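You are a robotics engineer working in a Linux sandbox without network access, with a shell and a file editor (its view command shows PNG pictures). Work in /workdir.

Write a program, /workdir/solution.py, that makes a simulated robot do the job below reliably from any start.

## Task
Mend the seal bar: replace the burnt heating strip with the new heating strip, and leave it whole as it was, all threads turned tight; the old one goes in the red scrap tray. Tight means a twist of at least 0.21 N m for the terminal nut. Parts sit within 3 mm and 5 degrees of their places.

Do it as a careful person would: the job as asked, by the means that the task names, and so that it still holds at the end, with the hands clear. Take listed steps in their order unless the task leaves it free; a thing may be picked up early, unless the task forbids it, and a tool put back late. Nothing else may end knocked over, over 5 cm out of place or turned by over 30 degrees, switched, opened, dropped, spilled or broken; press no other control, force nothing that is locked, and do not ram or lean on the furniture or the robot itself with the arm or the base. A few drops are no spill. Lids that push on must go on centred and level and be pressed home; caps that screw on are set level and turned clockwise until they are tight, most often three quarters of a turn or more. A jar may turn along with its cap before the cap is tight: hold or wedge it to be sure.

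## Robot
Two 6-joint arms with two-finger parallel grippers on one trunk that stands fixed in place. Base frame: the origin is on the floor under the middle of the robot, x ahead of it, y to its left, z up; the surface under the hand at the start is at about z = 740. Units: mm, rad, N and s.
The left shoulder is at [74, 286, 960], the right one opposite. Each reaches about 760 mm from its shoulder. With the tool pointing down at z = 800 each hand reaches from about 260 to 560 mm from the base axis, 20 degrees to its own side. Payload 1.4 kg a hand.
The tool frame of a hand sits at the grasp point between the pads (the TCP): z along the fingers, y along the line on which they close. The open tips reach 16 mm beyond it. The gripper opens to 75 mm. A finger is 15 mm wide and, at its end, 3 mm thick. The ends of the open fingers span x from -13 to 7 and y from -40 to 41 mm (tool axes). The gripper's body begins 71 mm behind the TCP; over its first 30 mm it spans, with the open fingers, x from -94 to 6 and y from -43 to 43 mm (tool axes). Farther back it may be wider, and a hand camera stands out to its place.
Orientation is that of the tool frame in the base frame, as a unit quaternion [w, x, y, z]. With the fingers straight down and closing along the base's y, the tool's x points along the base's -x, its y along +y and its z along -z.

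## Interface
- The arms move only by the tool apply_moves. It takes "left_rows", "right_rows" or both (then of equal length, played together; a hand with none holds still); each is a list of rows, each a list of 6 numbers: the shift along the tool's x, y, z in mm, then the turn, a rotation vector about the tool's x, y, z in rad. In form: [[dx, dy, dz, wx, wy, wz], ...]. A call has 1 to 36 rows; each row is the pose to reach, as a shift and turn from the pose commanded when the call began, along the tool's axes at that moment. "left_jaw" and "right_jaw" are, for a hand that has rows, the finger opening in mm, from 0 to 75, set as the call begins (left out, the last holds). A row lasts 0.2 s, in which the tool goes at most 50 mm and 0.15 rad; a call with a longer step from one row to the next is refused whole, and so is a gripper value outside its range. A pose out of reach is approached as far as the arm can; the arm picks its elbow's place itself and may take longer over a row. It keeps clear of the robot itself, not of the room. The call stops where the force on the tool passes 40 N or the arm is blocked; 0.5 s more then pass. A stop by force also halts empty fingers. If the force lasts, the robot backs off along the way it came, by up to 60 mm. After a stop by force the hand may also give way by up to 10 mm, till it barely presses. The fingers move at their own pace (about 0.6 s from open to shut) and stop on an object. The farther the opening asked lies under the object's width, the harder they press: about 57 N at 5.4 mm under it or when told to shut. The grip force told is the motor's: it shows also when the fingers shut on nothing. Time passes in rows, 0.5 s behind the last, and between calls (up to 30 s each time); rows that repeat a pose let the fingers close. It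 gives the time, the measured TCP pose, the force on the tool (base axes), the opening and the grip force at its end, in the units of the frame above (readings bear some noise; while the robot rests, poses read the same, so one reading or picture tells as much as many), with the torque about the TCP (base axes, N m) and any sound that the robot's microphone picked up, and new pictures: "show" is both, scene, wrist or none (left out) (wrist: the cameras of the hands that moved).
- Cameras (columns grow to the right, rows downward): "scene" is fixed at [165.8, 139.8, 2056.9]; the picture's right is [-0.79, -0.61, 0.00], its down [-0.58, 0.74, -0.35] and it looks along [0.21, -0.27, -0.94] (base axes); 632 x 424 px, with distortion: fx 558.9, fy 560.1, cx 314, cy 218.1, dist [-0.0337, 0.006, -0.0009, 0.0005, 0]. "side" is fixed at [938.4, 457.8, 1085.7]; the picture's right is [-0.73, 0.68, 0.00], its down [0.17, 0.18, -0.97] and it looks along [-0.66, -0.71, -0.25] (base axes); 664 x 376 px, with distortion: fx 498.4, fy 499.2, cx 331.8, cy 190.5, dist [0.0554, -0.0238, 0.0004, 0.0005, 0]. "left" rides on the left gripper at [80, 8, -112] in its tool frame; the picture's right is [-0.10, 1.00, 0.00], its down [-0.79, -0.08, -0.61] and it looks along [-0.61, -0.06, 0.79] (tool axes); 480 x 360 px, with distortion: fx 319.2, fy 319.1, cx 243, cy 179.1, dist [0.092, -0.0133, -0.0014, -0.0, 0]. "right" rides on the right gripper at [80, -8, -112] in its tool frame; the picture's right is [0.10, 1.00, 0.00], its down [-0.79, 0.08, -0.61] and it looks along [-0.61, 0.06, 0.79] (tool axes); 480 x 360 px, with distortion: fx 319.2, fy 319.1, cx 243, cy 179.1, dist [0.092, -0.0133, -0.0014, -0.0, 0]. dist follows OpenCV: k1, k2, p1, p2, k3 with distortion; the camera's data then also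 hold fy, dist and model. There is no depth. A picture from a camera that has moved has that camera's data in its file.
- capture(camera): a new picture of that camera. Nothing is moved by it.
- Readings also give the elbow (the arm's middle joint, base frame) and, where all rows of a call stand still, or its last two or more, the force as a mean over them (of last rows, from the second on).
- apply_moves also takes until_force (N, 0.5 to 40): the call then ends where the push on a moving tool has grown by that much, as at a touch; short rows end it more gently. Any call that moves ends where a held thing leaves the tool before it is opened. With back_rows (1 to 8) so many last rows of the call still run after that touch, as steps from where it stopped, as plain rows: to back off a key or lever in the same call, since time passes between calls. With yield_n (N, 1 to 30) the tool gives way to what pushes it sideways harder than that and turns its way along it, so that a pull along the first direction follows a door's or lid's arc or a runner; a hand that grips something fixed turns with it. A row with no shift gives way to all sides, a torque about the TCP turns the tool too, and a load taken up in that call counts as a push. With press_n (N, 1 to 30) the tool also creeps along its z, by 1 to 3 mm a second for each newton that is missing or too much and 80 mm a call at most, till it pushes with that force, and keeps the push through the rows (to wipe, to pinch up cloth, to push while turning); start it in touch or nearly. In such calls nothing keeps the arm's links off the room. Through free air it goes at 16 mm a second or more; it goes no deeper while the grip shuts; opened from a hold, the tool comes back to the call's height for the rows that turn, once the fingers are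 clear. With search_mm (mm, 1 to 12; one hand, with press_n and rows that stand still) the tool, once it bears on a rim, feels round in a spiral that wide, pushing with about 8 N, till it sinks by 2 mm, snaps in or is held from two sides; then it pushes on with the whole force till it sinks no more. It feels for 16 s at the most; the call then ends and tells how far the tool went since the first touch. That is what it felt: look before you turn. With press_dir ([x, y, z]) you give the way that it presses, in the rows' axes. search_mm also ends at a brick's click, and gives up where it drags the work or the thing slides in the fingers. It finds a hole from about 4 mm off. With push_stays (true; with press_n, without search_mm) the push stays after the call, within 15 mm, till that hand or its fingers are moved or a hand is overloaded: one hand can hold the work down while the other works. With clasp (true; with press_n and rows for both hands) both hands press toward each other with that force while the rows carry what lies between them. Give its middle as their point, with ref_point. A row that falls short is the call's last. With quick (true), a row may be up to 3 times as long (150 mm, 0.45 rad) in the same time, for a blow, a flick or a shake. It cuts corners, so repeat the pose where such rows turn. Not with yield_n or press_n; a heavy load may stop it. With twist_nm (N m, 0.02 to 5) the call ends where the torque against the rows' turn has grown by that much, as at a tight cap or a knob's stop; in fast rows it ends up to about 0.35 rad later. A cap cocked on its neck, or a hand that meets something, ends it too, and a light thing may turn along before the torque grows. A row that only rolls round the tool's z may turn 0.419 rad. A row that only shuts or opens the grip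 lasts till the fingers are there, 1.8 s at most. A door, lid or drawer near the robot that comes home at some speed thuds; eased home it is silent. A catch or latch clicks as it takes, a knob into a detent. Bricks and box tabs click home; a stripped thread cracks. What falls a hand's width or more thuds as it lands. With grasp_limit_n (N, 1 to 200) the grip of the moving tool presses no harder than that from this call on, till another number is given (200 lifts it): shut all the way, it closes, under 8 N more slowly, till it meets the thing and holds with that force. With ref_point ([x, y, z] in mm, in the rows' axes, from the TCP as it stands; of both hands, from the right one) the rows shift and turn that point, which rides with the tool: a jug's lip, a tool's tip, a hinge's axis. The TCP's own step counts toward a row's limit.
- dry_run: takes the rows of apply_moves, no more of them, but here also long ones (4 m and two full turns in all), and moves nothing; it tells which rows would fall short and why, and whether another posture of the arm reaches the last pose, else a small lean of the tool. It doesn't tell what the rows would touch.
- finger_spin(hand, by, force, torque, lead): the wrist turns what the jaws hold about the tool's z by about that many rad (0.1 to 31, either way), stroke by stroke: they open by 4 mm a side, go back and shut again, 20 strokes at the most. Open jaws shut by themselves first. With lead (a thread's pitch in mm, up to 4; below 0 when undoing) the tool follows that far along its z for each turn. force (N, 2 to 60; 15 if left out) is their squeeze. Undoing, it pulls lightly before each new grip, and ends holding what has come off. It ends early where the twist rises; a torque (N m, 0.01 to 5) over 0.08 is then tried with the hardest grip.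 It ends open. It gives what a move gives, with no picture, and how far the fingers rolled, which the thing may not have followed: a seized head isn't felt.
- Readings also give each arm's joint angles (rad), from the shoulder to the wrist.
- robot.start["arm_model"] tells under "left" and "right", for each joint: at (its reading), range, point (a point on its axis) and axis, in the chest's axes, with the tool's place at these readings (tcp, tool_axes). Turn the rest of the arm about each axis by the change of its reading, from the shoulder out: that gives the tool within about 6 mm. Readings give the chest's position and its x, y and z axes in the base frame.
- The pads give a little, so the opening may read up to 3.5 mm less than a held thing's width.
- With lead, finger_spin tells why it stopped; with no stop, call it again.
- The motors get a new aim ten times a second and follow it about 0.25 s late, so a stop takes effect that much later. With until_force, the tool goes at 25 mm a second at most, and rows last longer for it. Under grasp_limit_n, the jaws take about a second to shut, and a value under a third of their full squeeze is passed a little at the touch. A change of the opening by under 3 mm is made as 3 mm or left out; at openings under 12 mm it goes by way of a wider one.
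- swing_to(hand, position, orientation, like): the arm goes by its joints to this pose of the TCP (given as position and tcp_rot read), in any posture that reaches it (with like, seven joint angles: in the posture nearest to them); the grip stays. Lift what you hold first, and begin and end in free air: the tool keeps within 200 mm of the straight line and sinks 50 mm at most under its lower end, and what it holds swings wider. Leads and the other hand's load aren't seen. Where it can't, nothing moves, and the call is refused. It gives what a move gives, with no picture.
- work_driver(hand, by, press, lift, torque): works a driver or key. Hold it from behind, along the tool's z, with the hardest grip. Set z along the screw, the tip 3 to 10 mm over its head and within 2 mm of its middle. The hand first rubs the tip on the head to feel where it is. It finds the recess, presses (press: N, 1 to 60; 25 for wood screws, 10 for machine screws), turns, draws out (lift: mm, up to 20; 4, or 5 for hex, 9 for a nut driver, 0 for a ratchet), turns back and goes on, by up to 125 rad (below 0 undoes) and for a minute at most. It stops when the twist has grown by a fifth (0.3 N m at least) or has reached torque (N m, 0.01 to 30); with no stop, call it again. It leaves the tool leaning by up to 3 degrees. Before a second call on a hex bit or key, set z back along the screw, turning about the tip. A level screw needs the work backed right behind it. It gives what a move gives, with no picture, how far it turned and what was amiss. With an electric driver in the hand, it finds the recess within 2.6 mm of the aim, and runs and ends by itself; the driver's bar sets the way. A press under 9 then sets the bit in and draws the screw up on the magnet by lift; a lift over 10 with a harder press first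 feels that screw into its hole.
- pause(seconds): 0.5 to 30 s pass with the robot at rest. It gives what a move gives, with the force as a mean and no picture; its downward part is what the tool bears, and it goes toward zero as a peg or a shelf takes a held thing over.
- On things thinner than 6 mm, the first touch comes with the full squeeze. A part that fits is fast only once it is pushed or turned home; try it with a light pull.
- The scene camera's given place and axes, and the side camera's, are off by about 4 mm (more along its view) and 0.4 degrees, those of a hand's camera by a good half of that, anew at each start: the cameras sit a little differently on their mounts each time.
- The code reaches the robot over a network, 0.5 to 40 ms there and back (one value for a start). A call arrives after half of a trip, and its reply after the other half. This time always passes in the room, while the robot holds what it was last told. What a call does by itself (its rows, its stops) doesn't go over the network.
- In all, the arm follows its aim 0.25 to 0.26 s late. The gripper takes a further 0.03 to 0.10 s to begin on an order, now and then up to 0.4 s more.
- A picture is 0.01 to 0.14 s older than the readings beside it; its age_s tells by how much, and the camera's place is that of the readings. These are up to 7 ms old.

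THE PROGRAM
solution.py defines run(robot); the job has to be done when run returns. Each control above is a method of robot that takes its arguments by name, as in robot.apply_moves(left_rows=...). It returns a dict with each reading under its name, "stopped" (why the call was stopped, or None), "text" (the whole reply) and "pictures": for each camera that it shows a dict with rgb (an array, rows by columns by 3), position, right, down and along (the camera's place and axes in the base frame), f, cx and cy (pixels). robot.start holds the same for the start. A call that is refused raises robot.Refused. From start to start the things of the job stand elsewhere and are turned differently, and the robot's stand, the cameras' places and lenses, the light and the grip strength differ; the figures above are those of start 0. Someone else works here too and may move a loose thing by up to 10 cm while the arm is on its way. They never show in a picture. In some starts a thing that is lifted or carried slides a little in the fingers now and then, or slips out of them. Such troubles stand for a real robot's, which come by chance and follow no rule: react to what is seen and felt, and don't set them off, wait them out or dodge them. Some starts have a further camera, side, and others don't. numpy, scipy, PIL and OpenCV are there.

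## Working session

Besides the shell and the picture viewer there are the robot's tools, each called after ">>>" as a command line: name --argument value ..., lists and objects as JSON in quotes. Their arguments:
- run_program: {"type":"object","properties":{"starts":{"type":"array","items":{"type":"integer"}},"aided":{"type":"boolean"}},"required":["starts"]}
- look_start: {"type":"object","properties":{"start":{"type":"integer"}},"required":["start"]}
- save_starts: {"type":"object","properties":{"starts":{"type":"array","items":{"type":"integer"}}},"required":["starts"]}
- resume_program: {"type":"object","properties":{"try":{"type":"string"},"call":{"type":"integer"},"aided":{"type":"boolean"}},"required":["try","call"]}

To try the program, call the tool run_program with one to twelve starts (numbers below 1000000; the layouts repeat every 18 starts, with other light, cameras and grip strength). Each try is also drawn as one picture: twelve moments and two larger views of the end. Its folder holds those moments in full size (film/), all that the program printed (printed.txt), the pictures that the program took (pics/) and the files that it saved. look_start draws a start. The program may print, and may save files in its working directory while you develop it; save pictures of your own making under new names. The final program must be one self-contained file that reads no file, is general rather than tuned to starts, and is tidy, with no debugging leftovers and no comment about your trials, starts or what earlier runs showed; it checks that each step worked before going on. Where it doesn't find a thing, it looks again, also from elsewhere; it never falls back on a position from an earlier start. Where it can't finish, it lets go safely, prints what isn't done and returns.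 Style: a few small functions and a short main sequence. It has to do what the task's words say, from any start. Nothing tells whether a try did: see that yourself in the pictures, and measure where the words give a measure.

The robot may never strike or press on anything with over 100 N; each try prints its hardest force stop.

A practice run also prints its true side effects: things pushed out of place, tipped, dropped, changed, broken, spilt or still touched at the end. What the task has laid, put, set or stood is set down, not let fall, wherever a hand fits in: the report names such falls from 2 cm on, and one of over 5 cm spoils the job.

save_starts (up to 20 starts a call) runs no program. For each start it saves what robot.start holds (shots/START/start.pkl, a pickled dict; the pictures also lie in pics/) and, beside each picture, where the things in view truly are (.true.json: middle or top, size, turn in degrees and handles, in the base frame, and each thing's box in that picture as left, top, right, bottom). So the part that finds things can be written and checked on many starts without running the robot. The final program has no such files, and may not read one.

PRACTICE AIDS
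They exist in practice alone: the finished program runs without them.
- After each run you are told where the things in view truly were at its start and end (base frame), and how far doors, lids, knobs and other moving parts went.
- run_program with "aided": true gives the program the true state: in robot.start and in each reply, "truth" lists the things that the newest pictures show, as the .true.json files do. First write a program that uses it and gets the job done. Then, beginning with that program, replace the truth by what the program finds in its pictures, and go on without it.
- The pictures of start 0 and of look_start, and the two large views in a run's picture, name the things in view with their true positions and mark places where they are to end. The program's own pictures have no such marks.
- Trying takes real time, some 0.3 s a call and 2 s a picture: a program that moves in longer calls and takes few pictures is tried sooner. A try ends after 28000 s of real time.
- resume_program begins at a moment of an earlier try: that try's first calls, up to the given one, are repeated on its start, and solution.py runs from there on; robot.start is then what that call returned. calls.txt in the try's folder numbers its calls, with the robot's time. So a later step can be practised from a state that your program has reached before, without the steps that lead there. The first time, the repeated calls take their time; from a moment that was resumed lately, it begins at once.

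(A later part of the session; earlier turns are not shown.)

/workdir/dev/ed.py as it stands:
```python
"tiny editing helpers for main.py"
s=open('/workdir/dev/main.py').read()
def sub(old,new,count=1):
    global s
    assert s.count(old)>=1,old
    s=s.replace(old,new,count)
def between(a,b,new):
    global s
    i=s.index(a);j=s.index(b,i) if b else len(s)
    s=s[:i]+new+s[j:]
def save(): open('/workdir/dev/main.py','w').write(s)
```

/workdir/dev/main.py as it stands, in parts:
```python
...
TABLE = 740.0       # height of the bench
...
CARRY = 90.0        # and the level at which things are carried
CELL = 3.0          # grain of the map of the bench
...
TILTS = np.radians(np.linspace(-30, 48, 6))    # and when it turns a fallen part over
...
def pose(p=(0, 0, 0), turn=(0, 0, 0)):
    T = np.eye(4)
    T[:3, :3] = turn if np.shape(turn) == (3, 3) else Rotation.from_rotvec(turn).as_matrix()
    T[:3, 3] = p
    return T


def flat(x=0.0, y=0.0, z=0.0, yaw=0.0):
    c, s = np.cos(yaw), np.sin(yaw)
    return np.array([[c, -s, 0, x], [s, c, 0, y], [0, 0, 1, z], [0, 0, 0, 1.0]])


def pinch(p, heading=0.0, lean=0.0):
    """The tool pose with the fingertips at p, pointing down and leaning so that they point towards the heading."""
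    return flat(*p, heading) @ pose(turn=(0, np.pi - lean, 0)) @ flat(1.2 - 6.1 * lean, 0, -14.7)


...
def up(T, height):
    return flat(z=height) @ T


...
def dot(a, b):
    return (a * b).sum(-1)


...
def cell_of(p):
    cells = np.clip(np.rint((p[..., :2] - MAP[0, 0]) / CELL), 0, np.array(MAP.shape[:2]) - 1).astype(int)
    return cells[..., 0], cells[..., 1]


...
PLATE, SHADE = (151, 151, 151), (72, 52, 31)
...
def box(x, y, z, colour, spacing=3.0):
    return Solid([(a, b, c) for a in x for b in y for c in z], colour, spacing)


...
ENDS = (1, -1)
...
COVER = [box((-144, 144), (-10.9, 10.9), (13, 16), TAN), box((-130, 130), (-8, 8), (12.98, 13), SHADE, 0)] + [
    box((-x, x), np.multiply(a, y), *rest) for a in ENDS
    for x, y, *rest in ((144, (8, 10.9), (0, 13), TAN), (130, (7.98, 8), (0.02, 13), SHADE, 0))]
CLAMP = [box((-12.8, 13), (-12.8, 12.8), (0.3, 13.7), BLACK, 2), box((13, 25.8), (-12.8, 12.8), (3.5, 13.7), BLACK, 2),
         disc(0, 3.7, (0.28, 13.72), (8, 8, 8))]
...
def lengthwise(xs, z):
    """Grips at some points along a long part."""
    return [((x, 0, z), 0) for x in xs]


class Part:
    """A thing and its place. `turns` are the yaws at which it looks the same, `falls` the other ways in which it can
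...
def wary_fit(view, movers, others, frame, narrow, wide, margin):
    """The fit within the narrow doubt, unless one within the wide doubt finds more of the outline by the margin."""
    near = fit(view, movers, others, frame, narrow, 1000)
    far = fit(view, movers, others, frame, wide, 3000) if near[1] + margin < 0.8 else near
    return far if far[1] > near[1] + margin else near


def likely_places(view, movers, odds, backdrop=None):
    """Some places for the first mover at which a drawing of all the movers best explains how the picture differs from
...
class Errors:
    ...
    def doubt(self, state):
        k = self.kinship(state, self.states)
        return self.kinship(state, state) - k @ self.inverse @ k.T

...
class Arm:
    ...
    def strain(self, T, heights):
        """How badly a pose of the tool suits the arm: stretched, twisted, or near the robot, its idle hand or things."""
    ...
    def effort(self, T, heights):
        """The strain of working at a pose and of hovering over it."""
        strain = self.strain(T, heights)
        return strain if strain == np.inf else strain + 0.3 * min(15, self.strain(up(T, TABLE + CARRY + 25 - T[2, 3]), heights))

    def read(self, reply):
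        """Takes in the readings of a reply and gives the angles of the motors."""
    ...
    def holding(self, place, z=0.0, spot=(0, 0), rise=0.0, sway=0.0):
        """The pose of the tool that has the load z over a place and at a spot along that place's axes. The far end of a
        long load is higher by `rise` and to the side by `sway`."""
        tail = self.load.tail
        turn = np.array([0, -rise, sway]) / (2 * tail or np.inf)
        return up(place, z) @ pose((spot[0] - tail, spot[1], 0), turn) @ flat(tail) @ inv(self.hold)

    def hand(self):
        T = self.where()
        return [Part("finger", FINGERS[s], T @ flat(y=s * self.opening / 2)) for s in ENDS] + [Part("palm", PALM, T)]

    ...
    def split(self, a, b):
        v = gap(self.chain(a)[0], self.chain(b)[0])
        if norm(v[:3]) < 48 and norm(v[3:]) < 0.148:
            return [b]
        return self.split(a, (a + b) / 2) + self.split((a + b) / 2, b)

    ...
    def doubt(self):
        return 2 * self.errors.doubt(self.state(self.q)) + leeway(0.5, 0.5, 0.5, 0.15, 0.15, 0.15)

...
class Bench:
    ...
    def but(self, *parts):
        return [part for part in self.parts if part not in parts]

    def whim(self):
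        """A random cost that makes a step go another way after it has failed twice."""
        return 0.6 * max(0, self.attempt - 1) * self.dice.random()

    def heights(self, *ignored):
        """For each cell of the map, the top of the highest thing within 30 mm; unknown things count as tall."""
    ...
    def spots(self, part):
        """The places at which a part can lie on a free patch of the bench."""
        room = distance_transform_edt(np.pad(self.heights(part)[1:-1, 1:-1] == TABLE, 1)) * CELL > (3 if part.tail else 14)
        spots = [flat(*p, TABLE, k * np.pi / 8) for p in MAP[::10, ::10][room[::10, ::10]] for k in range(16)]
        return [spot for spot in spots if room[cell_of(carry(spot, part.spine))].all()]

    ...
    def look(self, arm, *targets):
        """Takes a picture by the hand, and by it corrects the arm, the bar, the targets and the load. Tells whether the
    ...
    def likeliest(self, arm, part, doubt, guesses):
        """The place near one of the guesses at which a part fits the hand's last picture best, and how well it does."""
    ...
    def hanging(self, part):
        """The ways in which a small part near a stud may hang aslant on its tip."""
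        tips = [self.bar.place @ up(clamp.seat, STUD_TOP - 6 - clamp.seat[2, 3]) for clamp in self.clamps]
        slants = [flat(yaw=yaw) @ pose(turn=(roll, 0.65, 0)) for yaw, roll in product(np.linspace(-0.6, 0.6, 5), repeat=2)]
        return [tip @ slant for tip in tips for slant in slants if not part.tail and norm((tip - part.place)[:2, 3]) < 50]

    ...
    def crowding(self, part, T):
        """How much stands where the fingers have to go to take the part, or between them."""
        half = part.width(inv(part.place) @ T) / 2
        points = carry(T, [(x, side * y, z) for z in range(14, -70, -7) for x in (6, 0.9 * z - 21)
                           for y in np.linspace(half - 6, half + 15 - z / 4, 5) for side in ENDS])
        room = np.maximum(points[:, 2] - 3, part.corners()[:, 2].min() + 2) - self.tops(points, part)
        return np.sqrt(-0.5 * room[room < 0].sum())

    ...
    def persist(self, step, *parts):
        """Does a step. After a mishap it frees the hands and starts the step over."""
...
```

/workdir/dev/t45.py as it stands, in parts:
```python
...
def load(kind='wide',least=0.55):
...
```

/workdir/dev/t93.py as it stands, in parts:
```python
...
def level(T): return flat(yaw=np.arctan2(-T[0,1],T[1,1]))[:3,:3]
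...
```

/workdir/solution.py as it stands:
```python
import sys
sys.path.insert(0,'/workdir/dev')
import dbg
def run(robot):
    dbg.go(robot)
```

```bash
cd /workdir/dev && sed -n '42,117p;240,555p' main.py
```

```text
class Mishap(Exception):
    """A step did not work out."""


# ---------------------------------------------------------------- poses

def pose(p=(0, 0, 0), turn=(0, 0, 0)):
    T = np.eye(4)
    T[:3, :3] = turn if np.shape(turn) == (3, 3) else Rotation.from_rotvec(turn).as_matrix()
    T[:3, 3] = p
    return T


def flat(x=0.0, y=0.0, z=0.0, yaw=0.0):
    c, s = np.cos(yaw), np.sin(yaw)
    return np.array([[c, -s, 0, x], [s, c, 0, y], [0, 0, 1, z], [0, 0, 0, 1.0]])


def pinch(p, heading=0.0, lean=0.0):
    """The tool pose with the fingertips at p, pointing down and leaning so that they point towards the heading."""
    return flat(*p, heading) @ pose(turn=(0, np.pi - lean, 0)) @ flat(1.2 - 6.1 * lean, 0, -14.7)


def gap(A, B):
    """The shift and turn that lead from pose B to pose A."""
    return np.r_[A[:3, 3] - B[:3, 3], Rotation.from_matrix(A[:3, :3] @ B[:3, :3].T).as_rotvec()]


def nudge(T, v):
    return pose(T[:3, 3] + v[:3], Rotation.from_rotvec(v[3:]).as_matrix() @ T[:3, :3])


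def heading_of(T):
    return np.arctan2(T[1, 0], T[0, 0])


def up(T, height):
    return flat(z=height) @ T


def carry(T, points):
    return np.asarray(points, float) @ T[:3, :3].T + T[:3, 3]


def unit(v):
    return v / (norm(v, axis=-1, keepdims=True) + 1e-12)


def dot(a, b):
    return (a * b).sum(-1)


def levered(v):
    """Maps a small motion about one point to the same motion about the point v away."""
    return np.block([[np.eye(3), np.cross(np.eye(3), v).T], [np.zeros((3, 3)), np.eye(3)]])


def cell_of(p):
    cells = np.clip(np.rint((p[..., :2] - MAP[0, 0]) / CELL), 0, np.array(MAP.shape[:2]) - 1).astype(int)
    return cells[..., 0], cells[..., 1]


def depth_in(area):
    """How far each cell of the map lies inside an area; negative outside."""
    return CELL * (distance_transform_edt(area) - distance_transform_edt(~area))


def leeway(*sigma):
    """The covariance of a pose, from three deviations in mm and three in degrees."""
    return np.diag(np.square(np.multiply(sigma, [1, 1, 1, *[np.pi / 180] * 3]))) + 1e-12 * np.eye(6)


def loose(mm, degrees):
    return leeway(mm, mm, 0.1, 0, 0, degrees)


# ---------------------------------------------------------------- seeing

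class View:
    """A picture and the place of its camera."""

    def __init__(self, pic, place=None):
        self.pic, self.rgb, self.f, self.slopes = pic, pic["rgb"].astype(np.float32), pic["f"], {}
        axes = Rotation.from_matrix(np.column_stack([pic["right"], pic["down"], pic["along"]])).as_matrix()
        self.place = pose(pic["position"], axes) if place is None else place

    def pixels(self, xy):
        k1, k2, p1, p2, k3 = self.pic.get("dist", np.zeros(5))
        x, y = xy[..., 0], xy[..., 1]
        r2 = np.minimum(x * x + y * y, 1.5)
        k = 1 + r2 * (k1 + r2 * (k2 + r2 * k3))
        u = x * k + 2 * p1 * x * y + p2 * (r2 + 2 * x * x)
        v = y * k + 2 * p2 * x * y + p1 * (r2 + 2 * y * y)
        return np.stack([self.f * u + self.pic["cx"], self.pic.get("fy", self.f) * v + self.pic["cy"]], -1)

    def shows(self, xy):
        px = self.pixels(xy)
        return ((px > 3) & (px < np.array(self.rgb.shape[1::-1]) - 4)).all(-1)

    def sample(self, image, xy):
        return cv2.remap(image, self.pixels(xy).astype(np.float32), None, cv2.INTER_LINEAR)

    def slope(self, blur):
        """The colour gradients along columns and rows, relative to the brightness round about."""
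        if blur not in self.slopes:
            smooth = cv2.GaussianBlur(self.rgb, (0, 0), blur)
            level = cv2.GaussianBlur(self.rgb, (0, 0), 3 + 1.5 * blur) + 0.18 * self.rgb.mean()
            gain = 2.5 * np.hypot(blur, 1.0) / 8
            self.slopes[blur] = [cv2.Sobel(smooth, cv2.CV_32F, *d) * gain / level for d in ((1, 0), (0, 1))]
        return self.slopes[blur]

    def rays(self, z, cells=MAP):
        """The rays to the cells of the map at the level z."""
        c = carry(inv(self.place), np.insert(cells, 2, z, axis=2))
        return c[..., :2] / np.maximum(c[..., 2:], 1)

    def from_above(self, z):
        """The picture laid out on the map at the level z, in tones relative to the bench's green; nan where unseen."""
        rgb, shown = self.sample(cv2.GaussianBlur(self.rgb, (0, 0), 0.7), self.rays(z)), self.shows(self.rays(z))
        greenness = 3 * rgb[..., 1] - 2 * rgb[..., 0] - rgb[..., 2]
        bench = np.median(rgb[shown & (greenness >= np.percentile(greenness[shown], 80))], axis=0)
        return np.where(shown[..., None], tone(rgb * np.divide(GREEN, bench)) - tone(GREEN), np.nan)

    def bare(self):
        """The cells of the map in which the picture shows the bench itself."""
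        tones = cv2.medianBlur(np.float32(np.nan_to_num(self.from_above(TABLE), nan=-9)), 3)
        return (np.abs(tones - tones.mean(2, keepdims=True)).max(2) < 0.07) & (np.abs(tones.mean(2) + 0.1) < 0.5)

    def drawn(self, parts, rays):
        """The tones that a grid of rays would show with nothing but the parts on the bench, and which rays meet them."""
        depth, tones, _ = cast(self.place, parts, rays.reshape(-1, 2))
        layers = np.float32(np.c_[tones - tone(GREEN), depth < 1e4]).reshape(*rays.shape[:2], 4)
        return np.split(cv2.GaussianBlur(layers, (0, 0), 0.8), [3], axis=2)


def cast(camera, parts, xy):
    """The depth, tone and normal of what the rays through xy meet first."""
    rays = np.c_[xy, np.ones(len(xy))]
    depth, tones, normal = np.full(len(xy), 1e5), np.tile(tone(GREEN), (len(xy), 1)), np.zeros((len(xy), 3))
    for part in parts:
        T = inv(camera) @ part.place
        for solid in part.solids:
            c, hit = carry(T, solid.corners), np.arange(len(xy))
            if c[:, 2].min() > 1:
                span = c[:, :2] / c[:, 2:]
                hit = np.flatnonzero(((xy >= span.min(0)) & (xy <= span.max(0))).all(1))
            n = solid.planes[:, :3] @ T[:3, :3].T
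            rate = rays[hit] @ n.T + 1e-12
            t = (n @ T[:3, 3] - solid.planes[:, 3]) / rate
            entries = np.where(rate < 0, t, -np.inf)
            enter = entries.max(1)
            good = (enter < np.where(rate > 0, t, np.inf).min(1)) & (enter > 0) & (enter < depth[hit])
            hit, face = hit[good], entries.argmax(1)[good]
            depth[hit], tones[hit], normal[hit] = enter[good], solid.tones[face], n[face]
    return depth, tones, normal


class Outline:
    """The points on the edges of the movers that a view should show, with the change of colour expected at each."""

    def __init__(self, view, movers, others):
        rows = []
        for part in movers:
            T = inv(view.place) @ part.place
            rows.append(np.concatenate([solid.edges for solid in part.solids]) @ T[:3, :3].T)
            rows[-1][:, 0] += T[:3, 3]
        P, along, n1, n2 = np.concatenate(rows).transpose(1, 0, 2)
        front1, front2 = (P * n1).sum(1) < 0, (P * n2).sum(1) < 0
        keep = np.where((n1 * n2).sum(1) < 0.85, front1 | front2, front1 != front2) & (P[:, 2] > 30)
        keep[keep] = view.shows(P[keep, :2] / P[keep, 2:])
        P, along = P[keep], along[keep]
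        xy = P[:, :2] / P[:, 2:]
        step = (along[:, :2] - xy * along[:, 2:]) / P[:, 2:] * view.f
        across = unit(step[:, ::-1] * [1, -1])
        rays = np.concatenate([xy + across * s / view.f for s in (0, -1.5, 1.5)])
        depth, tones, normal = (np.split(a, 3) for a in cast(view.place, movers + others, rays))
        change = tones[2] - tones[1]
        keep = (depth[0] > P[:, 2] - 0.3) & (change.any(1) | (norm(np.cross(normal[1], normal[2]), axis=1) > 0.7))
        brighter = change.mean(1, keepdims=True)
        unsure = np.abs(brighter) < 0.45    # gloss and shade may make either side the brighter one
        seek, either = unit(change - np.where(unsure, 1, 0.8) * brighter), 0.6 * unsure[:, 0]
        contrast = 0.6 * (seek * change).sum(1) + 0.2 * either
        weight = np.minimum(norm(step, axis=1) / 5, 1) * np.minimum(contrast / 0.25, 1)
        self.view, self.P, self.xy, self.across, self.weight = view, P[keep], xy[keep], across[keep], weight[keep]
        self.seek, self.either = np.float32(seek / contrast[:, None])[keep], np.float32(either / contrast)[keep]

    def match(self, xy, blur, pick=slice(None)):
        """How much of the expected change the picture has at xy (guesses by points by 2)."""
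        across = np.float32(self.across[pick])
        slope = sum(self.view.sample(image, xy) * across[:, [k]] for k, image in enumerate(self.view.slope(blur)))
        return np.einsum("hnc,nc->hn", slope, self.seek[pick]) + np.abs(slope @ np.full(3, 1 / 3, "f")) * self.either[pick]

    def motion(self, frame):
        """How the points move in the picture with shifts along and turns about the axes of the frame."""
        F = inv(self.view.place) @ frame
        axes, lever = F[:3, :3].T, self.P - F[:3, 3]
        d = np.stack([np.broadcast_to(a, lever.shape) for a in axes] + [np.cross(a, lever) for a in axes])
        return (d[..., :2] - self.xy * d[..., 2:]) / self.P[:, 2:]

    def measure(self, reach):
        """For each point, the pixels to the nearest fitting edge of the picture and how clear that edge is."""
        s = np.arange(-reach, reach + 0.1, 0.5)
        r = self.match(self.xy + s[:, None, None] * self.across / self.view.f, 0.7)
        peak = (r[1:-1] >= r[:-2]) & (r[1:-1] > r[2:])
        worth = np.where(peak, np.tanh(r[1:-1]), 0) * np.exp(-1.1 * (s[1:-1, None] / reach) ** 2)
        k, i = worth.argmax(0) + 1, np.arange(len(self.xy))
        a, b, c = r[k - 1, i], r[k, i], r[k + 1, i]
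        offset = s[k] + 0.25 * np.clip((a - c) / np.minimum(a - 2 * b + c, -1e-6), -1, 1)
        return offset, np.where(worth.max(0) > 0, np.clip(1.5 * np.tanh(b) - 0.3, 0, 1), 0)

    def guess(self, frame, root, tries):
        """The best of many random motions, refined on ever sharper pictures."""
        rng = np.random.default_rng(0)
        pick = rng.permutation(len(self.P))[:250]
        J, weight = np.tensordot(root.T, self.motion(frame)[:, pick], 1), self.weight[pick]
        pull = (J * self.across[pick]).sum(2) * self.view.f
        guesses = np.r_[np.zeros((1, 6)), rng.normal(size=(tries, 6)) * 1.2]
        for blur, scatter in ((3, 5), (3, 3), (3, 2), (1.5, 1.5), (1.5, 1), (1.5, 0.7), (0.7, 0.5), (0.7, 0.5)):
            r = np.tanh(np.maximum(self.match(self.xy[pick] + np.tensordot(guesses, J, 1), blur, pick), -0.2))
            score = r @ weight / weight.sum() - (0.003 + 0.6 / self.weight.sum()) * (guesses ** 2).sum(1)
            best = guesses[np.argsort(-score)[:30]]
            spread = np.linalg.cholesky(inv(pull @ pull.T / len(pick) * 4 / scatter ** 2 + np.eye(6) * 5 / scatter))
            guesses = np.r_[best, np.repeat(best, 15, 0) + rng.normal(size=(450, 6)) @ spread.T]
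        return root @ best[0]


def fit(view, movers, others, frame, doubt, tries=600):
    """Lays the outline of the movers on the picture, within the doubt about their pose along the axes of the frame.
    Gives the motion that does it, the share of the outline that was found and what that tells about the pose."""
    x, prior = np.zeros(6), inv(doubt)
    for reach in [0, 0] * (tries > 0) + [4, 3, 2.5, 2.5]:
        motion, here = frame @ pose(x[:3], x[3:]) @ inv(frame), frame @ pose(x[:3])
        outline = Outline(view, [part.moved(motion) for part in movers], others)
        if outline.weight.sum() < 6:
            return np.eye(4), 0.0, np.zeros((6, 6))
        if not reach:
            x += outline.guess(here, np.linalg.cholesky(doubt) * (0.4 if x.any() else 1), tries)
            continue
        offset, clear = outline.measure(reach)
        J, step = (outline.motion(here) * outline.across).sum(2).T * view.f, np.zeros(6)
        for _ in range(6):
            w = outline.weight * clear / (1 + ((offset - J @ step) / (reach / 4)) ** 2)
            info = J.T @ (J * w[:, None])
            step = np.linalg.solve(info + prior, J.T @ (w * offset) - prior @ x)
        x += step
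    share = outline.weight @ (clear * (np.abs(offset - J @ step) < 1.2)) / (outline.weight.sum() + 2)
    return frame @ pose(x[:3], x[3:]) @ inv(frame), share, info


def wary_fit(view, movers, others, frame, narrow, wide, margin):
    """The fit within the narrow doubt, unless one within the wide doubt finds more of the outline by the margin."""
    near = fit(view, movers, others, frame, narrow, 1000)
    far = fit(view, movers, others, frame, wide, 3000) if near[1] + margin < 0.8 else near
    return far if far[1] > near[1] + margin else near


def likely_places(view, movers, odds, backdrop=None):
    """Some places for the first mover at which a drawing of all the movers best explains how the picture differs from
    a backdrop, or from the bare bench. Each comes with its likeness, weighted by the odds of its cell of the map."""
    origin, middle = movers[0].place[:3, 3], np.average(MAP.reshape(-1, 2), 0, odds.ravel() ** 20)
    corners, by_hue = np.concatenate([part.corners() for part in movers]), np.eye(3) - 0.2
    size, level = int(norm(corners - origin, axis=1).max() / CELL) + 10, corners[:, 2].mean()
    rays = view.rays(level, middle + CELL * (np.indices((2 * size + 1,) * 2).transpose(1, 2, 0) - size))
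    behind = np.nan_to_num(backdrop(level)) @ by_hue if backdrop else np.zeros((*odds.shape, 3))
    change = np.nan_to_num(view.from_above(level)) @ by_hue - behind
    seen = np.float32(np.dstack([2 * change, -2 * dot(change, behind), dot(change, change), -2 * behind, dot(behind, behind)]))
    best, yaws = np.zeros((2, *MAP.shape[:2]))
    for yaw in np.arange(-np.pi / len(movers[0].turns), np.pi / len(movers[0].turns), 2.5 / size):
        tones, covered = view.drawn([part.moved(flat(*middle, 0, yaw) @ flat(*-origin[:2])) for part in movers], rays)
        tones, near = np.float32(tones @ by_hue), cv2.dilate(covered, np.ones((5, 5)))
        kernels = np.dstack([tones, covered, near, tones * covered, covered ** 2])
        sums = [cv2.filter2D(seen[..., k], -1, kernels[..., k]) for k in range(9)]
        likeness = odds * sum(sums[:4]) / (sum(sums[4:]) + 1.05 * (tones ** 2).sum())
        yaws[likeness > best], best = yaw, np.maximum(best, likeness)
    for _ in range(4):
        cell = np.unravel_index(best.argmax(), best.shape)
        if best[cell] > 0.35:
            yield best[cell], flat(*MAP[cell], 0, yaws[cell]) @ flat(*-origin[:2]) @ movers[0].place
        best[norm(MAP - MAP[cell], axis=2) < 30] = 0


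def search(view, movers, others, odds):
    """Motions that bring the movers to where the picture seems to show them, each with how surely it does."""
    for likeness, place in likely_places(view, movers, odds):
        rough = place @ inv(movers[0].place)
        fine, share, _ = fit(view, [part.moved(rough) for part in movers], others, pose(place[:3, 3]), loose(6, 1.5))
        yield (likeness + share) / 2, fine @ rough


# ---------------------------------------------------------------- the arms

class Errors:
    """Learns from sightings how far a hand truly is from where it is read. It is a Gaussian process over the offsets
    of the joints, their sag under the hand's weight, an offset of the whole stand and one of the tool. The joints'
    offsets also change with the posture and partly with each move."""
    FIXED = np.r_[np.radians([0.6, 0.6, 0.6, 2.5, 1.5, 3.3]), np.radians([0, 0.15, 0.15, 0.7, 0.5, 0.5]),
                  10, 10, 3, np.radians([0.6, 0.6, 0.3]), 2, 2, 2.5, np.radians([0.25, 0.25, 0.25])] ** 2
    BY_POSTURE = np.r_[np.radians([0.13, 0.15, 0.08, 0.12, 0.2, 0.2]), np.zeros(18)] ** 2
    PASSING = np.r_[np.radians([0.13, 0.07, 0.04, 0.06, 0.06, 0.06]), np.zeros(18)] ** 2

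    def __init__(self):
        self.states, self.errors, self.noises = [np.zeros((0, 6)), np.zeros(0), np.zeros((0, 6, 24))], [], []
        self.inverse, self.weights = np.zeros((0, 0)), np.zeros(0)

    def kinship(self, a, b):
        apart = ((a[0][:, None] - b[0]) ** 2).sum(2)[..., None]
        fresh = 0.7 ** np.abs(a[1][:, None] - b[1])[..., None]
        shared = self.FIXED + self.BY_POSTURE * np.exp(-apart) + self.PASSING * np.exp(-10 * apart) * fresh
        blocks = (a[2][:, None] * shared[:, :, None]) @ b[2].transpose(0, 2, 1)
        return blocks.transpose(0, 2, 1, 3).reshape(6 * len(a[0]), 6 * len(b[0]))

    def mean(self, state):
        return self.kinship(state, self.states) @ self.weights

    def doubt(self, state):
        k = self.kinship(state, self.states)
        return self.kinship(state, state) - k @ self.inverse @ k.T

    def learn(self, state, error, noise):
        self.states = [np.concatenate(pair)[-120:] for pair in zip(self.states, state)]
        self.errors, self.noises = [*self.errors, error][-120:], [*self.noises, noise][-120:]
        self.inverse = inv(self.kinship(self.states, self.states) + block_diag(*self.noises))
        self.weights = self.inverse @ np.concatenate(self.errors)


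class Arm:
    """One arm. Its goals are true poses of the tool; it allows for the errors of its readings and for friction."""
    JOINTS = [0, 1, 3, 4, 5, 6]
    PLAY = 0.003       # backlash of the first joint
    STRETCHED = 0.3    # the least bend of the elbow
    HULL = [(97, 0, -111), (55, 0, -70), (6, 50, -70), (6, -50, -70), (-94, 35, -56), (-94, -35, -56), (0, 0, -260)]

    def __init__(self, robot, side, waiting):
        start, model = robot.start, robot.start["arm_model"][side]
        chest = pose(start["chest position"], Rotation.from_matrix(np.transpose(start["chest axes"])).as_matrix())
        self.robot, self.side, self.waiting = robot, side, waiting
        self.zero, self.limits, axes, points = (np.array(model[k])[self.JOINTS] for k in ("at", "range", "axis", "point"))
        self.axes, self.points = unit(axes @ chest[:3, :3].T), carry(chest, points)
        self.tool = chest @ pose(model["tcp"], Rotation.from_matrix(np.transpose(model["tool_axes"])).as_matrix())
        self.errors, self.moves, self.bias, self.link = Errors(), 0, np.zeros(6), self.zero[0]
        self.berth, self.hazards = self.folded(waiting)[:2, 3], np.zeros(MAP.shape[:2])
        self.load = self.width = self.hold = self.gripped = self.aside = self.view = self.other = None
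        self.halt(start)
        self.mount = inv(self.where()) @ View(start["pictures"][side]).place

    def chain(self, q):
        """The tool's pose as read at the joint angles q, and its Jacobian."""
        T, axes, points, turns = np.eye(4), [], [], Rotation.from_rotvec(self.axes * (q - self.zero)[:, None])
        for axis, point, R in zip(self.axes, self.points, turns.as_matrix()):
            axes.append(T[:3, :3] @ axis)
            points.append(carry(T, point))
            T = T @ pose(point - R @ point, R)
        T = T @ self.tool
        return T, np.c_[np.cross(axes, T[:3, 3] - np.array(points)), axes].T

    def solve(self, goal, q, rounds=30):
        """Joint angles near q at which the tool is read at the goal, and by how much they miss it."""
        scale = np.array([1, 1, 1, 200, 200, 200.0])
        for _ in range(rounds):
            T, J = self.chain(q)
            miss, J = gap(goal, T) * scale, J * scale[:, None]
            if norm(miss) < 0.02:
                break
            give = inv(J.T @ J + 9 * np.eye(6))
            step = give @ J.T @ miss
            step += give[2] / give[2, 2] * max(0, self.STRETCHED - q[2] - step[2])
            q = np.clip(q + step / max(1, 2 * np.abs(step).max()), *self.limits.T)
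        return q, norm(miss)

    def bearing(self, p):
        return np.arctan2(p[1] - self.points[0, 1], p[0] - self.points[0, 0])

    def strain(self, T, heights):
        """How badly a pose of the tool suits the arm: stretched, twisted, or near the robot, its idle hand or things."""
        corners, bearing, wrist = carry(T, self.HULL), self.bearing(T[:3, 3]), carry(T, (0, 0, -200))[:2]
        backwards = (flat(yaw=-bearing) @ T)[1, 1] < -0.3
        far = norm(wrist - self.points[0, :2]) > 540 or norm([wrist, T[:2, 3]] - self.other.berth, axis=1).min() < 180
        room = min(norm(corners[0, :2] - self.points[0, :2]) - 80, (np.abs(corners) - BEAM).max(1).min())
        ahead = (np.abs(T[:3, 3]) - BEAM)[:2].max()
        if backwards or far or room < 0 or ahead < 10:
            return np.inf
        q, miss = self.solve(T, np.array([bearing * self.axes[0, 2], 0.6, 1.4, 1.0, np.pi / 2, 0]), 6)
        q, miss = self.solve(self.misread(T, q), q, 6)
        if miss > 0.5 or (np.abs(q[:, None] - self.limits) < 0.17).any():
            return np.inf
        overlap = (heights[cell_of(corners)] + 5 - corners[:, 2]).max()
        close = max(0, 1 - room / 30) ** 2 * 2 + (max(0, 75 - ahead) / 70) ** 2 + 2 * self.hazards[cell_of(corners)].max()
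        return 6 * max(0, 1.2 - q[2]) ** 2 + 0.15 * q[5] ** 2 + close + (overlap > 0) * (3 + overlap / 4)

    def effort(self, T, heights):
        """The strain of working at a pose and of hovering over it."""
        strain = self.strain(T, heights)
```

```bash
cd /workdir/dev && sed -n '842,916p;1487,$p' main.py; awk 'length>120' main.py | wc -l; awk 'length>125{print FILENAME": "FNR": "length}' main.py; python -m pyflakes main.py 2>&1 | head
```

```text
    def heights(self, *ignored):
        """For each cell of the map, the top of the highest thing within 30 mm; unknown things count as tall."""
        top = TABLE + 100.0 * self.strange
        for part in self.but(*ignored):
            for solid in part.solids:
                corners, inside = carry(part.place, solid.corners), np.zeros(top.shape, np.uint8)
                cv2.fillConvexPoly(inside, cv2.convexHull(np.int32(np.column_stack(cell_of(corners)[::-1]))), 1)
                top = np.maximum(top, inside * corners[:, 2].max())
        return cv2.dilate(top, cv2.getStructuringElement(cv2.MORPH_ELLIPSE, (2 * int(30 / CELL) + 1,) * 2))

    def cramped(self, arm):
        """For each cell of the map, the share of its surroundings that is taken up by other things or hard to reach."""
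        reach = norm(MAP - arm.points[0, :2], axis=2)
        hard = np.pad((self.heights() > TABLE + CARRY)[1:-1, 1:-1], 1, constant_values=True) | (abs(reach - 390) > 190)
        return cv2.GaussianBlur(np.float32(hard), (0, 0), 70 / CELL, borderType=cv2.BORDER_REPLICATE)

    def tops(self, points, ignored):
        """The height of whatever stands at each of the points."""
        depth = cast(pose((0, 0, TABLE + 5e4), (np.pi, 0, 0)), self.but(ignored), points[:, :2] * (1, -1) / 5e4)[0]
        return TABLE + np.maximum(0, 5e4 - depth)

    def hover(self, part, place):
        """How far a long part would float over the things under it."""
        line = carry(place, np.linspace(part.spine[0], part.spine[-1], 30) + part.core)
        aside = flat(yaw=heading_of(place))[:3, 1] * 0.42 * part.span[1]
        floor = np.minimum(self.tops(line + aside, part), self.tops(line - aside, part))
        return (line[:, 2] - floor).min() - norm(part.span[1:] * place[2, 1:3]) / 2

    def spots(self, part):
        """The places at which a part can lie on a free patch of the bench."""
        room = distance_transform_edt(np.pad(self.heights(part)[1:-1, 1:-1] == TABLE, 1)) * CELL > (3 if part.tail else 14)
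        spots = [flat(*p, TABLE, k * np.pi / 8) for p in MAP[::10, ::10][room[::10, ::10]] for k in range(16)]
        return [spot for spot in spots if room[cell_of(carry(spot, part.spine))].all()]

    # ------------------------------------------------------------ looking

    def overviews(self):
        """Pictures of the whole bench by the scene camera: with the idle arms tucked away, and with them elsewhere."""
        for aside in (0.0, 0.7, 0.0):
            for arm in self.arms:
                if not arm.load and arm.aside != aside:
                    arm.tuck(aside)
            yield View(self.robot.capture(camera="scene")["pictures"]["scene"])

    def find(self, movers, near=None, views=()):
        """Finds parts anywhere beside the bar, or near a place: in the pictures given, or else in new ones."""
        others, stand = self.but(*movers), Part("stand", STAND, np.eye(4))
        odds = self.heights(*movers) < TABLE + 30 if near is None else norm(MAP - near[:2, 3], axis=2) < 150
        for view in chain(views, self.overviews()):
            worth, motion = max(search(view, movers, [*others, stand], odds), key=lambda f: f[0], default=(0, None))
            if worth > 0.55:
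                for part in movers:
                    part.place = motion @ part.place
                self.parts = others + movers
                return
        raise Mishap(f"the {movers[0].name} is not to be seen")

    def survey(self):
        for part in self.mounted:
            part.place = up(part.seat, TABLE)
        self.jig.place, self.tray.place, self.rest.place, self.new.place = (flat(z=TABLE + z) for z in (0, 0, 0, 14))
        views = list(self.overviews())
        for movers in [self.jig, *self.mounted], [self.tray], [self.new]:
            self.find(movers, views=views)
        self.find([self.rest], self.new.place, views)
        self.at_first = views, [part.at(part.place.copy()) for part in self.parts]
        self.chart(np.any([view.bare() for view in views], axis=0))

    def chart(self, bare):
        """Maps what is neither bare bench nor a known part. Where that is wide and not in front of the bench, it may be tall."""
        self.strange = cv2.morphologyEx(np.uint8(~bare & (self.heights() == TABLE)), cv2.MORPH_OPEN, np.ones((3, 3))) > 0
        tall = depth_in(self.strange & np.maximum.accumulate(depth_in(bare) > 10)) > 15
        for arm in self.arms:
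            arm.hazards = np.maximum((depth_in(tall) + 55) / 40, 0) ** 2

    def rub(self, arm, part, grip, way):
        """Presses the shut fingertips on top of a part, draws them through some shifts from a grip and finds it anew."""
        T = pose(way[0]) @ part.upright() @ grip
        tip = carry(T, [(0, 0, 14.7)])
        grip = inv(part.place) @ up(T, self.tops(tip, None)[0] - 1 - tip[0, 2])
        self.approach(arm, part, grip, -part.width(grip))
        part.lost = True
        touch = up(part.place @ grip, gap(arm.where(), part.place @ grip)[2])
        arm.move(*[pose(shift - way[0]) @ touch for shift in way[1:]], pace=5)
        part.place = flat(*way[-1][:2]) @ part.place
        self.track_down(part)

    def drag_clear(self, part, arm, grip, turn):
        """Draws a long part out of a gap in which the fingers would not get round it."""
        def cost(shift):
            line = np.concatenate([spine + share * shift for share in (0.5, 1)])
            blocked = (self.tops(line, part) > line[:, 2] + 2) | self.strange[cell_of(line)]
            T = pose(shift) @ part.upright() @ grip
            return self.crowding(part, T) + arm.effort(T, heights) + shift.any() * (0.5 + norm(shift) / 200 + blocked.sum() / 4)

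        part.place, heights = part.place @ turn, self.heights(part)
        spine = carry(part.upright(), np.linspace(part.spine[0], part.spine[-1], 30))
        if self.crowding(part, part.upright() @ grip) > 1:
            ways = [flat(yaw=heading_of(part.place) + k * np.pi / 8)[:3, 0] for k in range(16)]
            shift = min((length * way for length in (0, 15, 30, 55, 85, 120) for way in ways), key=cost)
            if shift.any():
                self.rub(arm, part, grip, np.array([(0, 0, 0), (0, 0, -7), shift + 5 * unit(shift) - (0, 0, 7)]))

    def roll(self, cover):
        """Lays the fallen cover on the strip rest. Unless it is upright there, it is rolled on by a quarter turn."""
        arm, grip = self.transfer(cover, self.rest, [up(turn, 14) for turn in cover.turns])
        self.examine(cover)
        if cover.fallen():
            side = unit(cover.place[:3, :3] @ (0, 1, -1) * (1, 1, 0))
            edge = norm(cover.span * (side @ cover.place[:3, :3])) / 2 - (2.5 if cover.place[2, 2] > -0.7 else 1.5)
            arc = [side * (edge + s) - (0, 0, 1.5 + min(s * s / 45, 11)) for s in range(0, 28, 3)]
            self.rub(arm, cover, grip, [side * edge, *arc])

    def persist(self, step, *parts):
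        """Does a step. After a mishap it frees the hands and starts the step over."""
        for self.attempt in range(ATTEMPTS):
            try:
                if self.attempt:
                    self.free_hands()
                for arm in self.arms if self.attempt == 2 else []:
                    arm.rise()
                    arm.errors = Errors()
                return step(*parts)
            except Mishap as mishap:
                print(mishap)
        raise Mishap(f"giving up after {ATTEMPTS} attempts")


def steps_of(bench):
    steps = [("find the parts", bench.survey)]
    steps += [("take off a nut", bench.take_off, nut) for nut in bench.nuts]
    steps += [("take off a clamp", bench.park, clamp) for clamp in bench.clamps]
    steps += [("take off the cover", bench.park, bench.cover), ("scrap the burnt strip", bench.scrap)]
    steps += [("fit the new strip", bench.refit, bench.new), ("put the cover back", bench.refit, bench.cover)]
    steps += [("put a clamp back", bench.refit, clamp) for clamp in bench.clamps]
    for nut, clamp in zip(bench.nuts, bench.clamps):
        steps += [("put a nut back", bench.refit, nut), ("tighten it", bench.tighten, nut, clamp)]
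    return steps


def run(robot):
    bench = Bench(robot)
    steps = steps_of(bench)
    try:
        while steps:
            bench.persist(*steps[0][1:])
            steps.pop(0)
    except (Mishap, robot.Refused) as mishap:
        print(f"{mishap}; not done:", ", ".join(step[0] for step in steps))
    for finish in bench.free_hands, bench.withdraw:
        with suppress(Mishap, robot.Refused):
            finish()
31
main.py: 429: 127
main.py: 556: 128
main.py: 632: 126
main.py: 822: 127
main.py: 911: 129
main.py: 1012: 128
main.py: 1214: 127
main.py: 1505: 128
python3.13: No module named pyflakes
```

```bash
cd /workdir/dev && awk 'length>120{print FNR": "$0}' main.py
```

```text
182: REST = [box((-102, 102), (-13, 13), (0, 3), PLATE, 5)] + [box((a * 102, a * 118), (-50, 50), (0, 14), PLATE) for a in ENDS]
293:         """The tones that a grid of rays would show with nothing but the parts on the bench, and which rays meet them."""
354:         return np.einsum("hnc,nc->hn", slope, self.seek[pick]) + np.abs(slope @ np.full(3, 1 / 3, "f")) * self.either[pick]
429:     seen = np.float32(np.dstack([2 * change, -2 * dot(change, behind), dot(change, change), -2 * behind, dot(behind, behind)]))
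500:         self.zero, self.limits, axes, points = (np.array(model[k])[self.JOINTS] for k in ("at", "range", "axis", "point"))
537:         """How badly a pose of the tool suits the arm: stretched, twisted, or near the robot, its idle hand or things."""
550:         close = max(0, 1 - room / 30) ** 2 * 2 + (max(0, 75 - ahead) / 70) ** 2 + 2 * self.hazards[cell_of(corners)].max()
556:         return strain if strain == np.inf else strain + 0.3 * min(15, self.strain(up(T, TABLE + CARRY + 25 - T[2, 3]), heights))
631:         """The cost of the best way between two poses, and the poses that it leads through. To get past things that may be
632:         tall, the hand is drawn towards the shoulder. A long load, given by points along it, stays level and off the robot."""
822:         self.cover = Part("cover", COVER, falls=[(90, 0), (-90, 0), (180, 0)], span=(288, 22, 16), grips=lengthwise([-120], 4),
824:         self.clamps = [Part("end clamp", CLAMP, turns=1, falls=[(90, 0), (-90, 0), (180, 0), (0, -90)], span=(39, 26, 14),
872:         room = distance_transform_edt(np.pad(self.heights(part)[1:-1, 1:-1] == TABLE, 1)) * CELL > (3 if part.tail else 14)
911:         """Maps what is neither bare bench nor a known part. Where that is wide and not in front of the bench, it may be tall."""
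912:         self.strange = cv2.morphologyEx(np.uint8(~bare & (self.heights() == TABLE)), cv2.MORPH_OPEN, np.ones((3, 3))) > 0
996:         slants = [flat(yaw=yaw) @ pose(turn=(roll, 0.65, 0)) for yaw, roll in product(np.linspace(-0.6, 0.6, 5), repeat=2)]
997:         return [tip @ slant for tip in tips for slant in slants if not part.tail and norm((tip - part.place)[:2, 3]) < 50]
1012:                 place, share = self.likeliest(arm, part, self.doubt(part, 7), [last, part.place, *guesses, *self.hanging(part)])
1041:         """The easiest way to move a part to one of the places on a support: its cost, the arm, the grip, the turn of the
1122:         self.look(arm, *([support] if support is self.tray and way < 60 else []))    # from farther ahead it is out of view
1127:             spot = min(self.spots(part), key=lambda T: arm.effort(arm.holding(T), heights) + self.whim(), default=part.lay)
1143:         """Lifts the load over a rim, lowers it at another spot and tells where from the rim's middle it is then read."""
1158:         """Feels the load's way down to the floor over its seat. A first tap beside the mark tells the true level. A long
1214:         motion = wary_fit(arm.view, [part], self.but(part) + arm.hand(), part.place @ flat(-part.tail), level, caught, 0.12)[0]
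1250:         """Lays a part on the bench. The cover may also go on the strip rest, on the side that the new strip leaves free."""
1309:         """Shuts the fingers on the nut and turns it through the grips. Near the end of the thread it is pressed down."""
1360:         """Turns on in small steps, up to the grip `end` at most, and tells whether the nut has come tight. For a margin,
1436:             for place in [place for likeness, place in likely_places(view, [part], odds, backdrop) if likeness > 0.5][:2]:
1462:         efforts = np.array([[arm.effort(spot @ pinch((0, 0, 6), 0, tilt), heights) for spot in spots] for tilt in TILTS])
1488:         """Presses the shut fingertips on top of a part, draws them through some shifts from a grip and finds it anew."""
1505:             return self.crowding(part, T) + arm.effort(T, heights) + shift.any() * (0.5 + norm(shift) / 200 + blocked.sum() / 4)
```

```bash
cd /workdir/dev && python - <<'E'
L=open('main.py').read().split('\n')
new={
182:'''REST = [box((-102, 102), (-13, 13), (0, 3), PLATE, 5)] + [
    box((a * 102, a * 118), (-50, 50), (0, 14), PLATE) for a in ENDS]''',
293:'''        """The tones that a grid of rays would show with only the parts on the bench, and which rays meet them."""''',
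354:'''        either = np.abs(slope @ np.full(3, 1 / 3, "f")) * self.either[pick]
        return np.einsum("hnc,nc->hn", slope, self.seek[pick]) + either''',
429:'''    seen = np.float32(np.dstack([2 * change, -2 * dot(change, behind),
                                 dot(change, change), -2 * behind, dot(behind, behind)]))''',
500:'''        self.zero, self.limits, axes, points = (np.array(model[key])[self.JOINTS]
                                                for key in ("at", "range", "axis", "point"))''',
537:'''        """How badly a tool pose suits the arm: stretched, twisted, or near the robot, its idle hand or things."""''',
550:'''        hazard = self.hazards[cell_of(corners)].max()
        close = max(0, 1 - room / 30) ** 2 * 2 + (max(0, 75 - ahead) / 70) ** 2 + 2 * hazard''',
556:'''        if strain < np.inf:
            strain += 0.3 * min(15, self.strain(up(T, TABLE + CARRY + 25 - T[2, 3]), heights))
        return strain''',
631:'''        """The cost of the best way between two poses, and the poses that it leads through. To get past things that may
        be tall, the hand is drawn towards the shoulder. A long load, given by points along it, stays level and off the''',
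632:'''        robot."""''',
822:'''        self.cover = Part("cover", COVER, falls=[(90, 0), (-90, 0), (180, 0)], span=(288, 22, 16),''',
823:'''                          grips=lengthwise([-120], 4), spare=lengthwise([-40, 40, 120], 4), core=(0, 0, 8),
                          seat=flat(z=27), rims=[40], tail=144)''',
824:'''        self.clamps = [Part("end clamp", CLAMP, turns=1, falls=[(90, 0), (-90, 0), (180, 0), (0, -90)],''',
825:'''                            span=(39, 26, 14), grips=[((2, 0, 2), 0), ((2, 0, 2), np.pi)], core=(6.5, 0, 7),''',
872:'''        free = np.pad(self.heights(part)[1:-1, 1:-1] == TABLE, 1)
        room = distance_transform_edt(free) * CELL > (3 if part.tail else 14)''',
911:'''        """Maps what is neither bare bench nor a known part. Where that is wide and not in front of the bench, it may
        be tall."""''',
912:'''        unknown = np.uint8(~bare & (self.heights() == TABLE))
        self.strange = cv2.morphologyEx(unknown, cv2.MORPH_OPEN, np.ones((3, 3))) > 0''',
996:'''        tips = [tip for tip in tips if not part.tail and norm((tip - part.place)[:2, 3]) < 50]
        angles = np.linspace(-0.6, 0.6, 5)''',
997:'''        return [tip @ flat(yaw=yaw) @ pose(turn=(roll, 0.65, 0)) for tip, yaw, roll in product(tips, angles, angles)]''',
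1012:'''                guesses = [last, part.place, *guesses, *self.hanging(part)]
                place, share = self.likeliest(arm, part, self.doubt(part, 7), guesses)''',
1041:'''        """The easiest way to move a part to one of the places on a support: its cost, the arm, the grip, the turn of''',
1042:'''        the part and the number of the place."""''',
1122:'''        tray_in_view = support is self.tray and way < 60
        self.look(arm, *([support] if tray_in_view else []))''',
1127:'''            spot = min(self.spots(part), default=part.lay,
                       key=lambda T: arm.effort(arm.holding(T), heights) + self.whim())''',
1143:'''        """Lifts the load over a rim, lowers it at another spot and tells where from the rim's middle it then is."""''',
1158:'''        """Feels the load's way down to the floor over its seat. A first tap beside the mark tells the true level. A''',
1159:'''        long part goes tail first, as the camera shows that end; its far end sways as it sinks, till it catches."""''',
1214:'''        near_end = part.place @ flat(-part.tail)
        motion = wary_fit(arm.view, [part], self.but(part) + arm.hand(), near_end, level, caught, 0.12)[0]''',
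1250:'''        """Lays a part on the bench. The cover may also go on the strip rest, beside the new strip."""''',
1309:'''        """Shuts the fingers on the nut and turns it through the grips. One that is nearly free is pressed down."""''',
1360:'''        """Turns on in small steps, up to the grip `end` at most, and tells whether the nut has come tight. For a''',
1361:'''        margin, it goes on for a few steps more unless the twist is ample."""''',
1436:'''            places = [place for likeness, place in likely_places(view, [part], odds, backdrop) if likeness > 0.5]
            for place in places[:2]:''',
1462:'''        grips = [pinch((0, 0, 6), 0, tilt) for tilt in TILTS]
        efforts = np.array([[arm.effort(spot @ grip, heights) for spot in spots] for grip in grips])''',
1488:'''        """Presses the shut fingertips on a part, draws them through some shifts from a grip and finds it anew."""''',
1505:'''            trouble = shift.any() * (0.5 + norm(shift) / 200 + blocked.sum() / 4)
            return self.crowding(part, T) + arm.effort(T, heights) + trouble''',
}
for k in 823,825,1042,1159,1361: print(k,L[k-1])
for k,v in new.items(): L[k-1]=v
open('main.py','w').write('\n'.join(L))
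E
python - <<'E'
import sys;sys.path.insert(0,'/workdir/dev')
from ed import *
sub("""        with suppress(Mishap, robot.Refused):
            finish()""","""        with suppress(Mishap, robot.Refused):
            bench.persist(finish)""")
save()
E
awk 'length>120{print FNR": "$0}' main.py; python - <<'E'
import ast,re,sys
src=open('/workdir/dev/main.py').read();t=ast.parse(src)
names=[n.name for n in ast.walk(t) if isinstance(n,(ast.FunctionDef,ast.ClassDef))]
names+=[x.id for n in t.body if isinstance(n,ast.Assign) for x in ast.walk(n.targets[0]) if isinstance(x,ast.Name)]
names+=[(a.asname or a.name) for n in t.body if isinstance(n,(ast.Import,ast.ImportFrom)) for a in n.names]
used=[n.id for n in ast.walk(t) if isinstance(n,ast.Name) and isinstance(n.ctx,ast.Load)]+[n.attr for n in ast.walk(t) if isinstance(n,ast.Attribute)]
print('unused',[n for n in names if n not in used])
for f in ast.walk(t):
    if isinstance(f,ast.FunctionDef):
        st={n.id for n in ast.walk(f) if isinstance(n,ast.Name) and isinstance(n.ctx,ast.Store)}|{a.arg for a in f.args.args}
        ld={n.id for n in ast.walk(f) if isinstance(n,ast.Name) and isinstance(n.ctx,ast.Load)}
        if st-ld-{'_','self'}: print(f.name,st-ld)
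print(re.findall(r'open\(|truth|pickle|import os|start \d',src))
E
diff main_074.py main.py | grep -c '^[<>]'; python -c "import main"; sed -n '/def tumbles/,/def tumble(/p' main.py | head -12
```

```text
823                           spare=lengthwise([-40, 40, 120], 4), core=(0, 0, 8), seat=flat(z=27), rims=[40], tail=144)
825                             grips=[((2, 0, 2), 0), ((2, 0, 2), np.pi)], core=(6.5, 0, 7),
1042         part and the number of the place."""
1159         part goes tail first, as the camera shows that end; its far end sways as it sinks, till it catches."""
1361         it goes on for a few steps more unless the twist is ample."""
unused ['__init__', '__init__', '__init__', '__init__', '__init__', '__init__', '__init__']
[]
94
    def tumbles(self, arm, part):
        """The ways in which an arm can move a fallen part and turn it towards upright by leaning the hand: their cost,
        the arm, the grip and the part's new pose. What is then left to do should be easy to do from the new spot."""
        heights, spots = self.heights(part), [T for T in self.spots(part) if norm((T - self.jig.place)[:2, 3]) < 420]
        grips = [pinch((0, 0, 6), 0, tilt) for tilt in TILTS]
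        efforts = np.array([[arm.effort(spot @ grip, heights) for spot in spots] for grip in grips])
        easy = (efforts < 1.5).T.reshape(-1, 16, len(TILTS))
        scope = np.maximum(easy * (TILTS[-1] - TILTS), np.roll(easy, 8, 1) * (TILTS - TILTS[0])).max(2)
        efforts += [(norm((spot - self.jig.place)[:2, 3]) / 400) ** 4 for spot in spots]
        sides = [(part.place @ flat(yaw=k * np.pi / 6))[:3, 1] for k in range(0, 12, 1 if part in self.nuts else 3)]
        for side, before in product([side for side in sides if spots and abs(side[2]) < 0.7], TILTS):
            T = pinch(carry(part.place, part.core) - (0, 0, 4), np.arctan2(-side[0], side[1]), before)
```

```bash
cd /workdir/dev && cat > t100.py <<'E'
"replays a logged run through main.run and checks that the calls are the same"
import pickle,sys,numpy as np,main
log=pickle.load(open('/workdir/runs/%s/log.pkl'%sys.argv[1],'rb'))
class Fake:
    Refused=KeyError;start=log[0]['r'];k=0;worst=0
    def call(s,name,kw):
        s.k+=1;l=log[s.k];assert l['call']==name and set(kw)==set(l['kw']),(s.k,name,kw.keys(),l['kw'].keys())
        for key in kw:
            if key!='camera': s.worst=max(s.worst,np.abs(np.subtract(kw[key],l['kw'][key])).max())
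        return {k:v for k,v in l['r'].items() if k!='truth'}
    def apply_moves(s,**kw): return s.call('apply_moves',kw)
    def capture(s,**kw): return s.call('capture',kw)
F=Fake()
try: main.run(F)
finally: print(sys.argv[1],F.k,len(log)-1,F.worst)
E
export OMP_NUM_THREADS=1 OPENBLAS_NUM_THREADS=1; (timeout 550 python t100.py 074_start4007 2>&1 | tail -5) & (timeout 550 python t100.py 074_start4006 2>&1 | tail -5); wait
python - <<'E'
import pickle,glob,re
for d in sorted(glob.glob('/workdir/runs/074_*')):
    log=pickle.load(open(d+'/log.pkl','rb'));S={int(m[0]):int(m[1]) for m in re.findall(r'STEP (\d+) .* n=(\d+)',open(d+'/dbg.txt').read())};S[15]=9999
    o=[]
    for k in 12,14:
        tw=[l['r'][s+'_moment'][2] for l in log if S[k]<l['n']<=S[k+1] and l['call']=='apply_moves' for s in ('left','right') if s+'_rows' in l['kw'] and l['r'][s+'_grasp_force']>20]
        o.append('free %.2f max %.2f'%(sorted(tw[:10])[5],max(tw)))
    print(d[-9:],o,set(x for l in log for x in re.findall(r'crack\w*',l['r'].get('text',''))))
E
```

```text
                                    ~~~~~~^^^^^^^^^^^^^^^^^^
  File "/workdir/dev/t100.py", line 7, in call
    s.k+=1;l=log[s.k];assert l['call']==name and set(kw)==set(l['kw']),(s.k,name,kw.keys(),l['kw'].keys())
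                             ^^^^^^^^^^^^^^^^^^^^^^^^^^^^^^^^^^^^^^^^^
AssertionError: (520, 'apply_moves', dict_keys(['left_rows', 'left_jaw']), dict_keys(['left_rows']))
                                    ~~~~~~^^^^^^^^^^^^^^^^^^
  File "/workdir/dev/t100.py", line 7, in call
    s.k+=1;l=log[s.k];assert l['call']==name and set(kw)==set(l['kw']),(s.k,name,kw.keys(),l['kw'].keys())
                             ^^^^^^^^^^^^^^^^^^^^^^^^^^^^^^^^^^^^^^^^^
AssertionError: (577, 'apply_moves', dict_keys(['right_rows', 'right_jaw']), dict_keys(['right_rows']))
start3996 ['free 0.05 max 0.45', 'free 0.06 max 0.50'] set()
start3997 ['free 0.05 max 0.46', 'free 0.08 max 0.59'] set()
start3998 ['free 0.07 max 0.42', 'free 0.06 max 0.48'] set()
start3999 ['free 0.06 max 0.52', 'free 0.07 max 0.49'] set()
start4001 ['free 0.06 max 0.56', 'free 0.07 max 0.57'] set()
start4002 ['free 0.06 max 0.62', 'free 0.05 max 0.47'] set()
start4005 ['free 0.05 max 0.48', 'free 0.08 max 0.47'] set()
start4006 ['free 0.06 max 0.41', 'free 0.08 max 0.48'] set()
start4007 ['free 0.04 max 0.45', 'free 0.07 max 0.51'] set()
start4008 ['free 0.08 max 0.44', 'free 0.07 max 0.49'] set()
start4009 ['free 0.06 max 0.42', 'free 0.07 max 0.56'] set()
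start4011 ['free 0.06 max 0.45', 'free 0.07 max 0.40'] set()
```

```bash
cd /workdir && cp dev/main.py dev/main_075.py && cp dev/main.py solution.py && wc -l solution.py && ls runs | grep -c "start700"
```

```text
1583 solution.py
0
```

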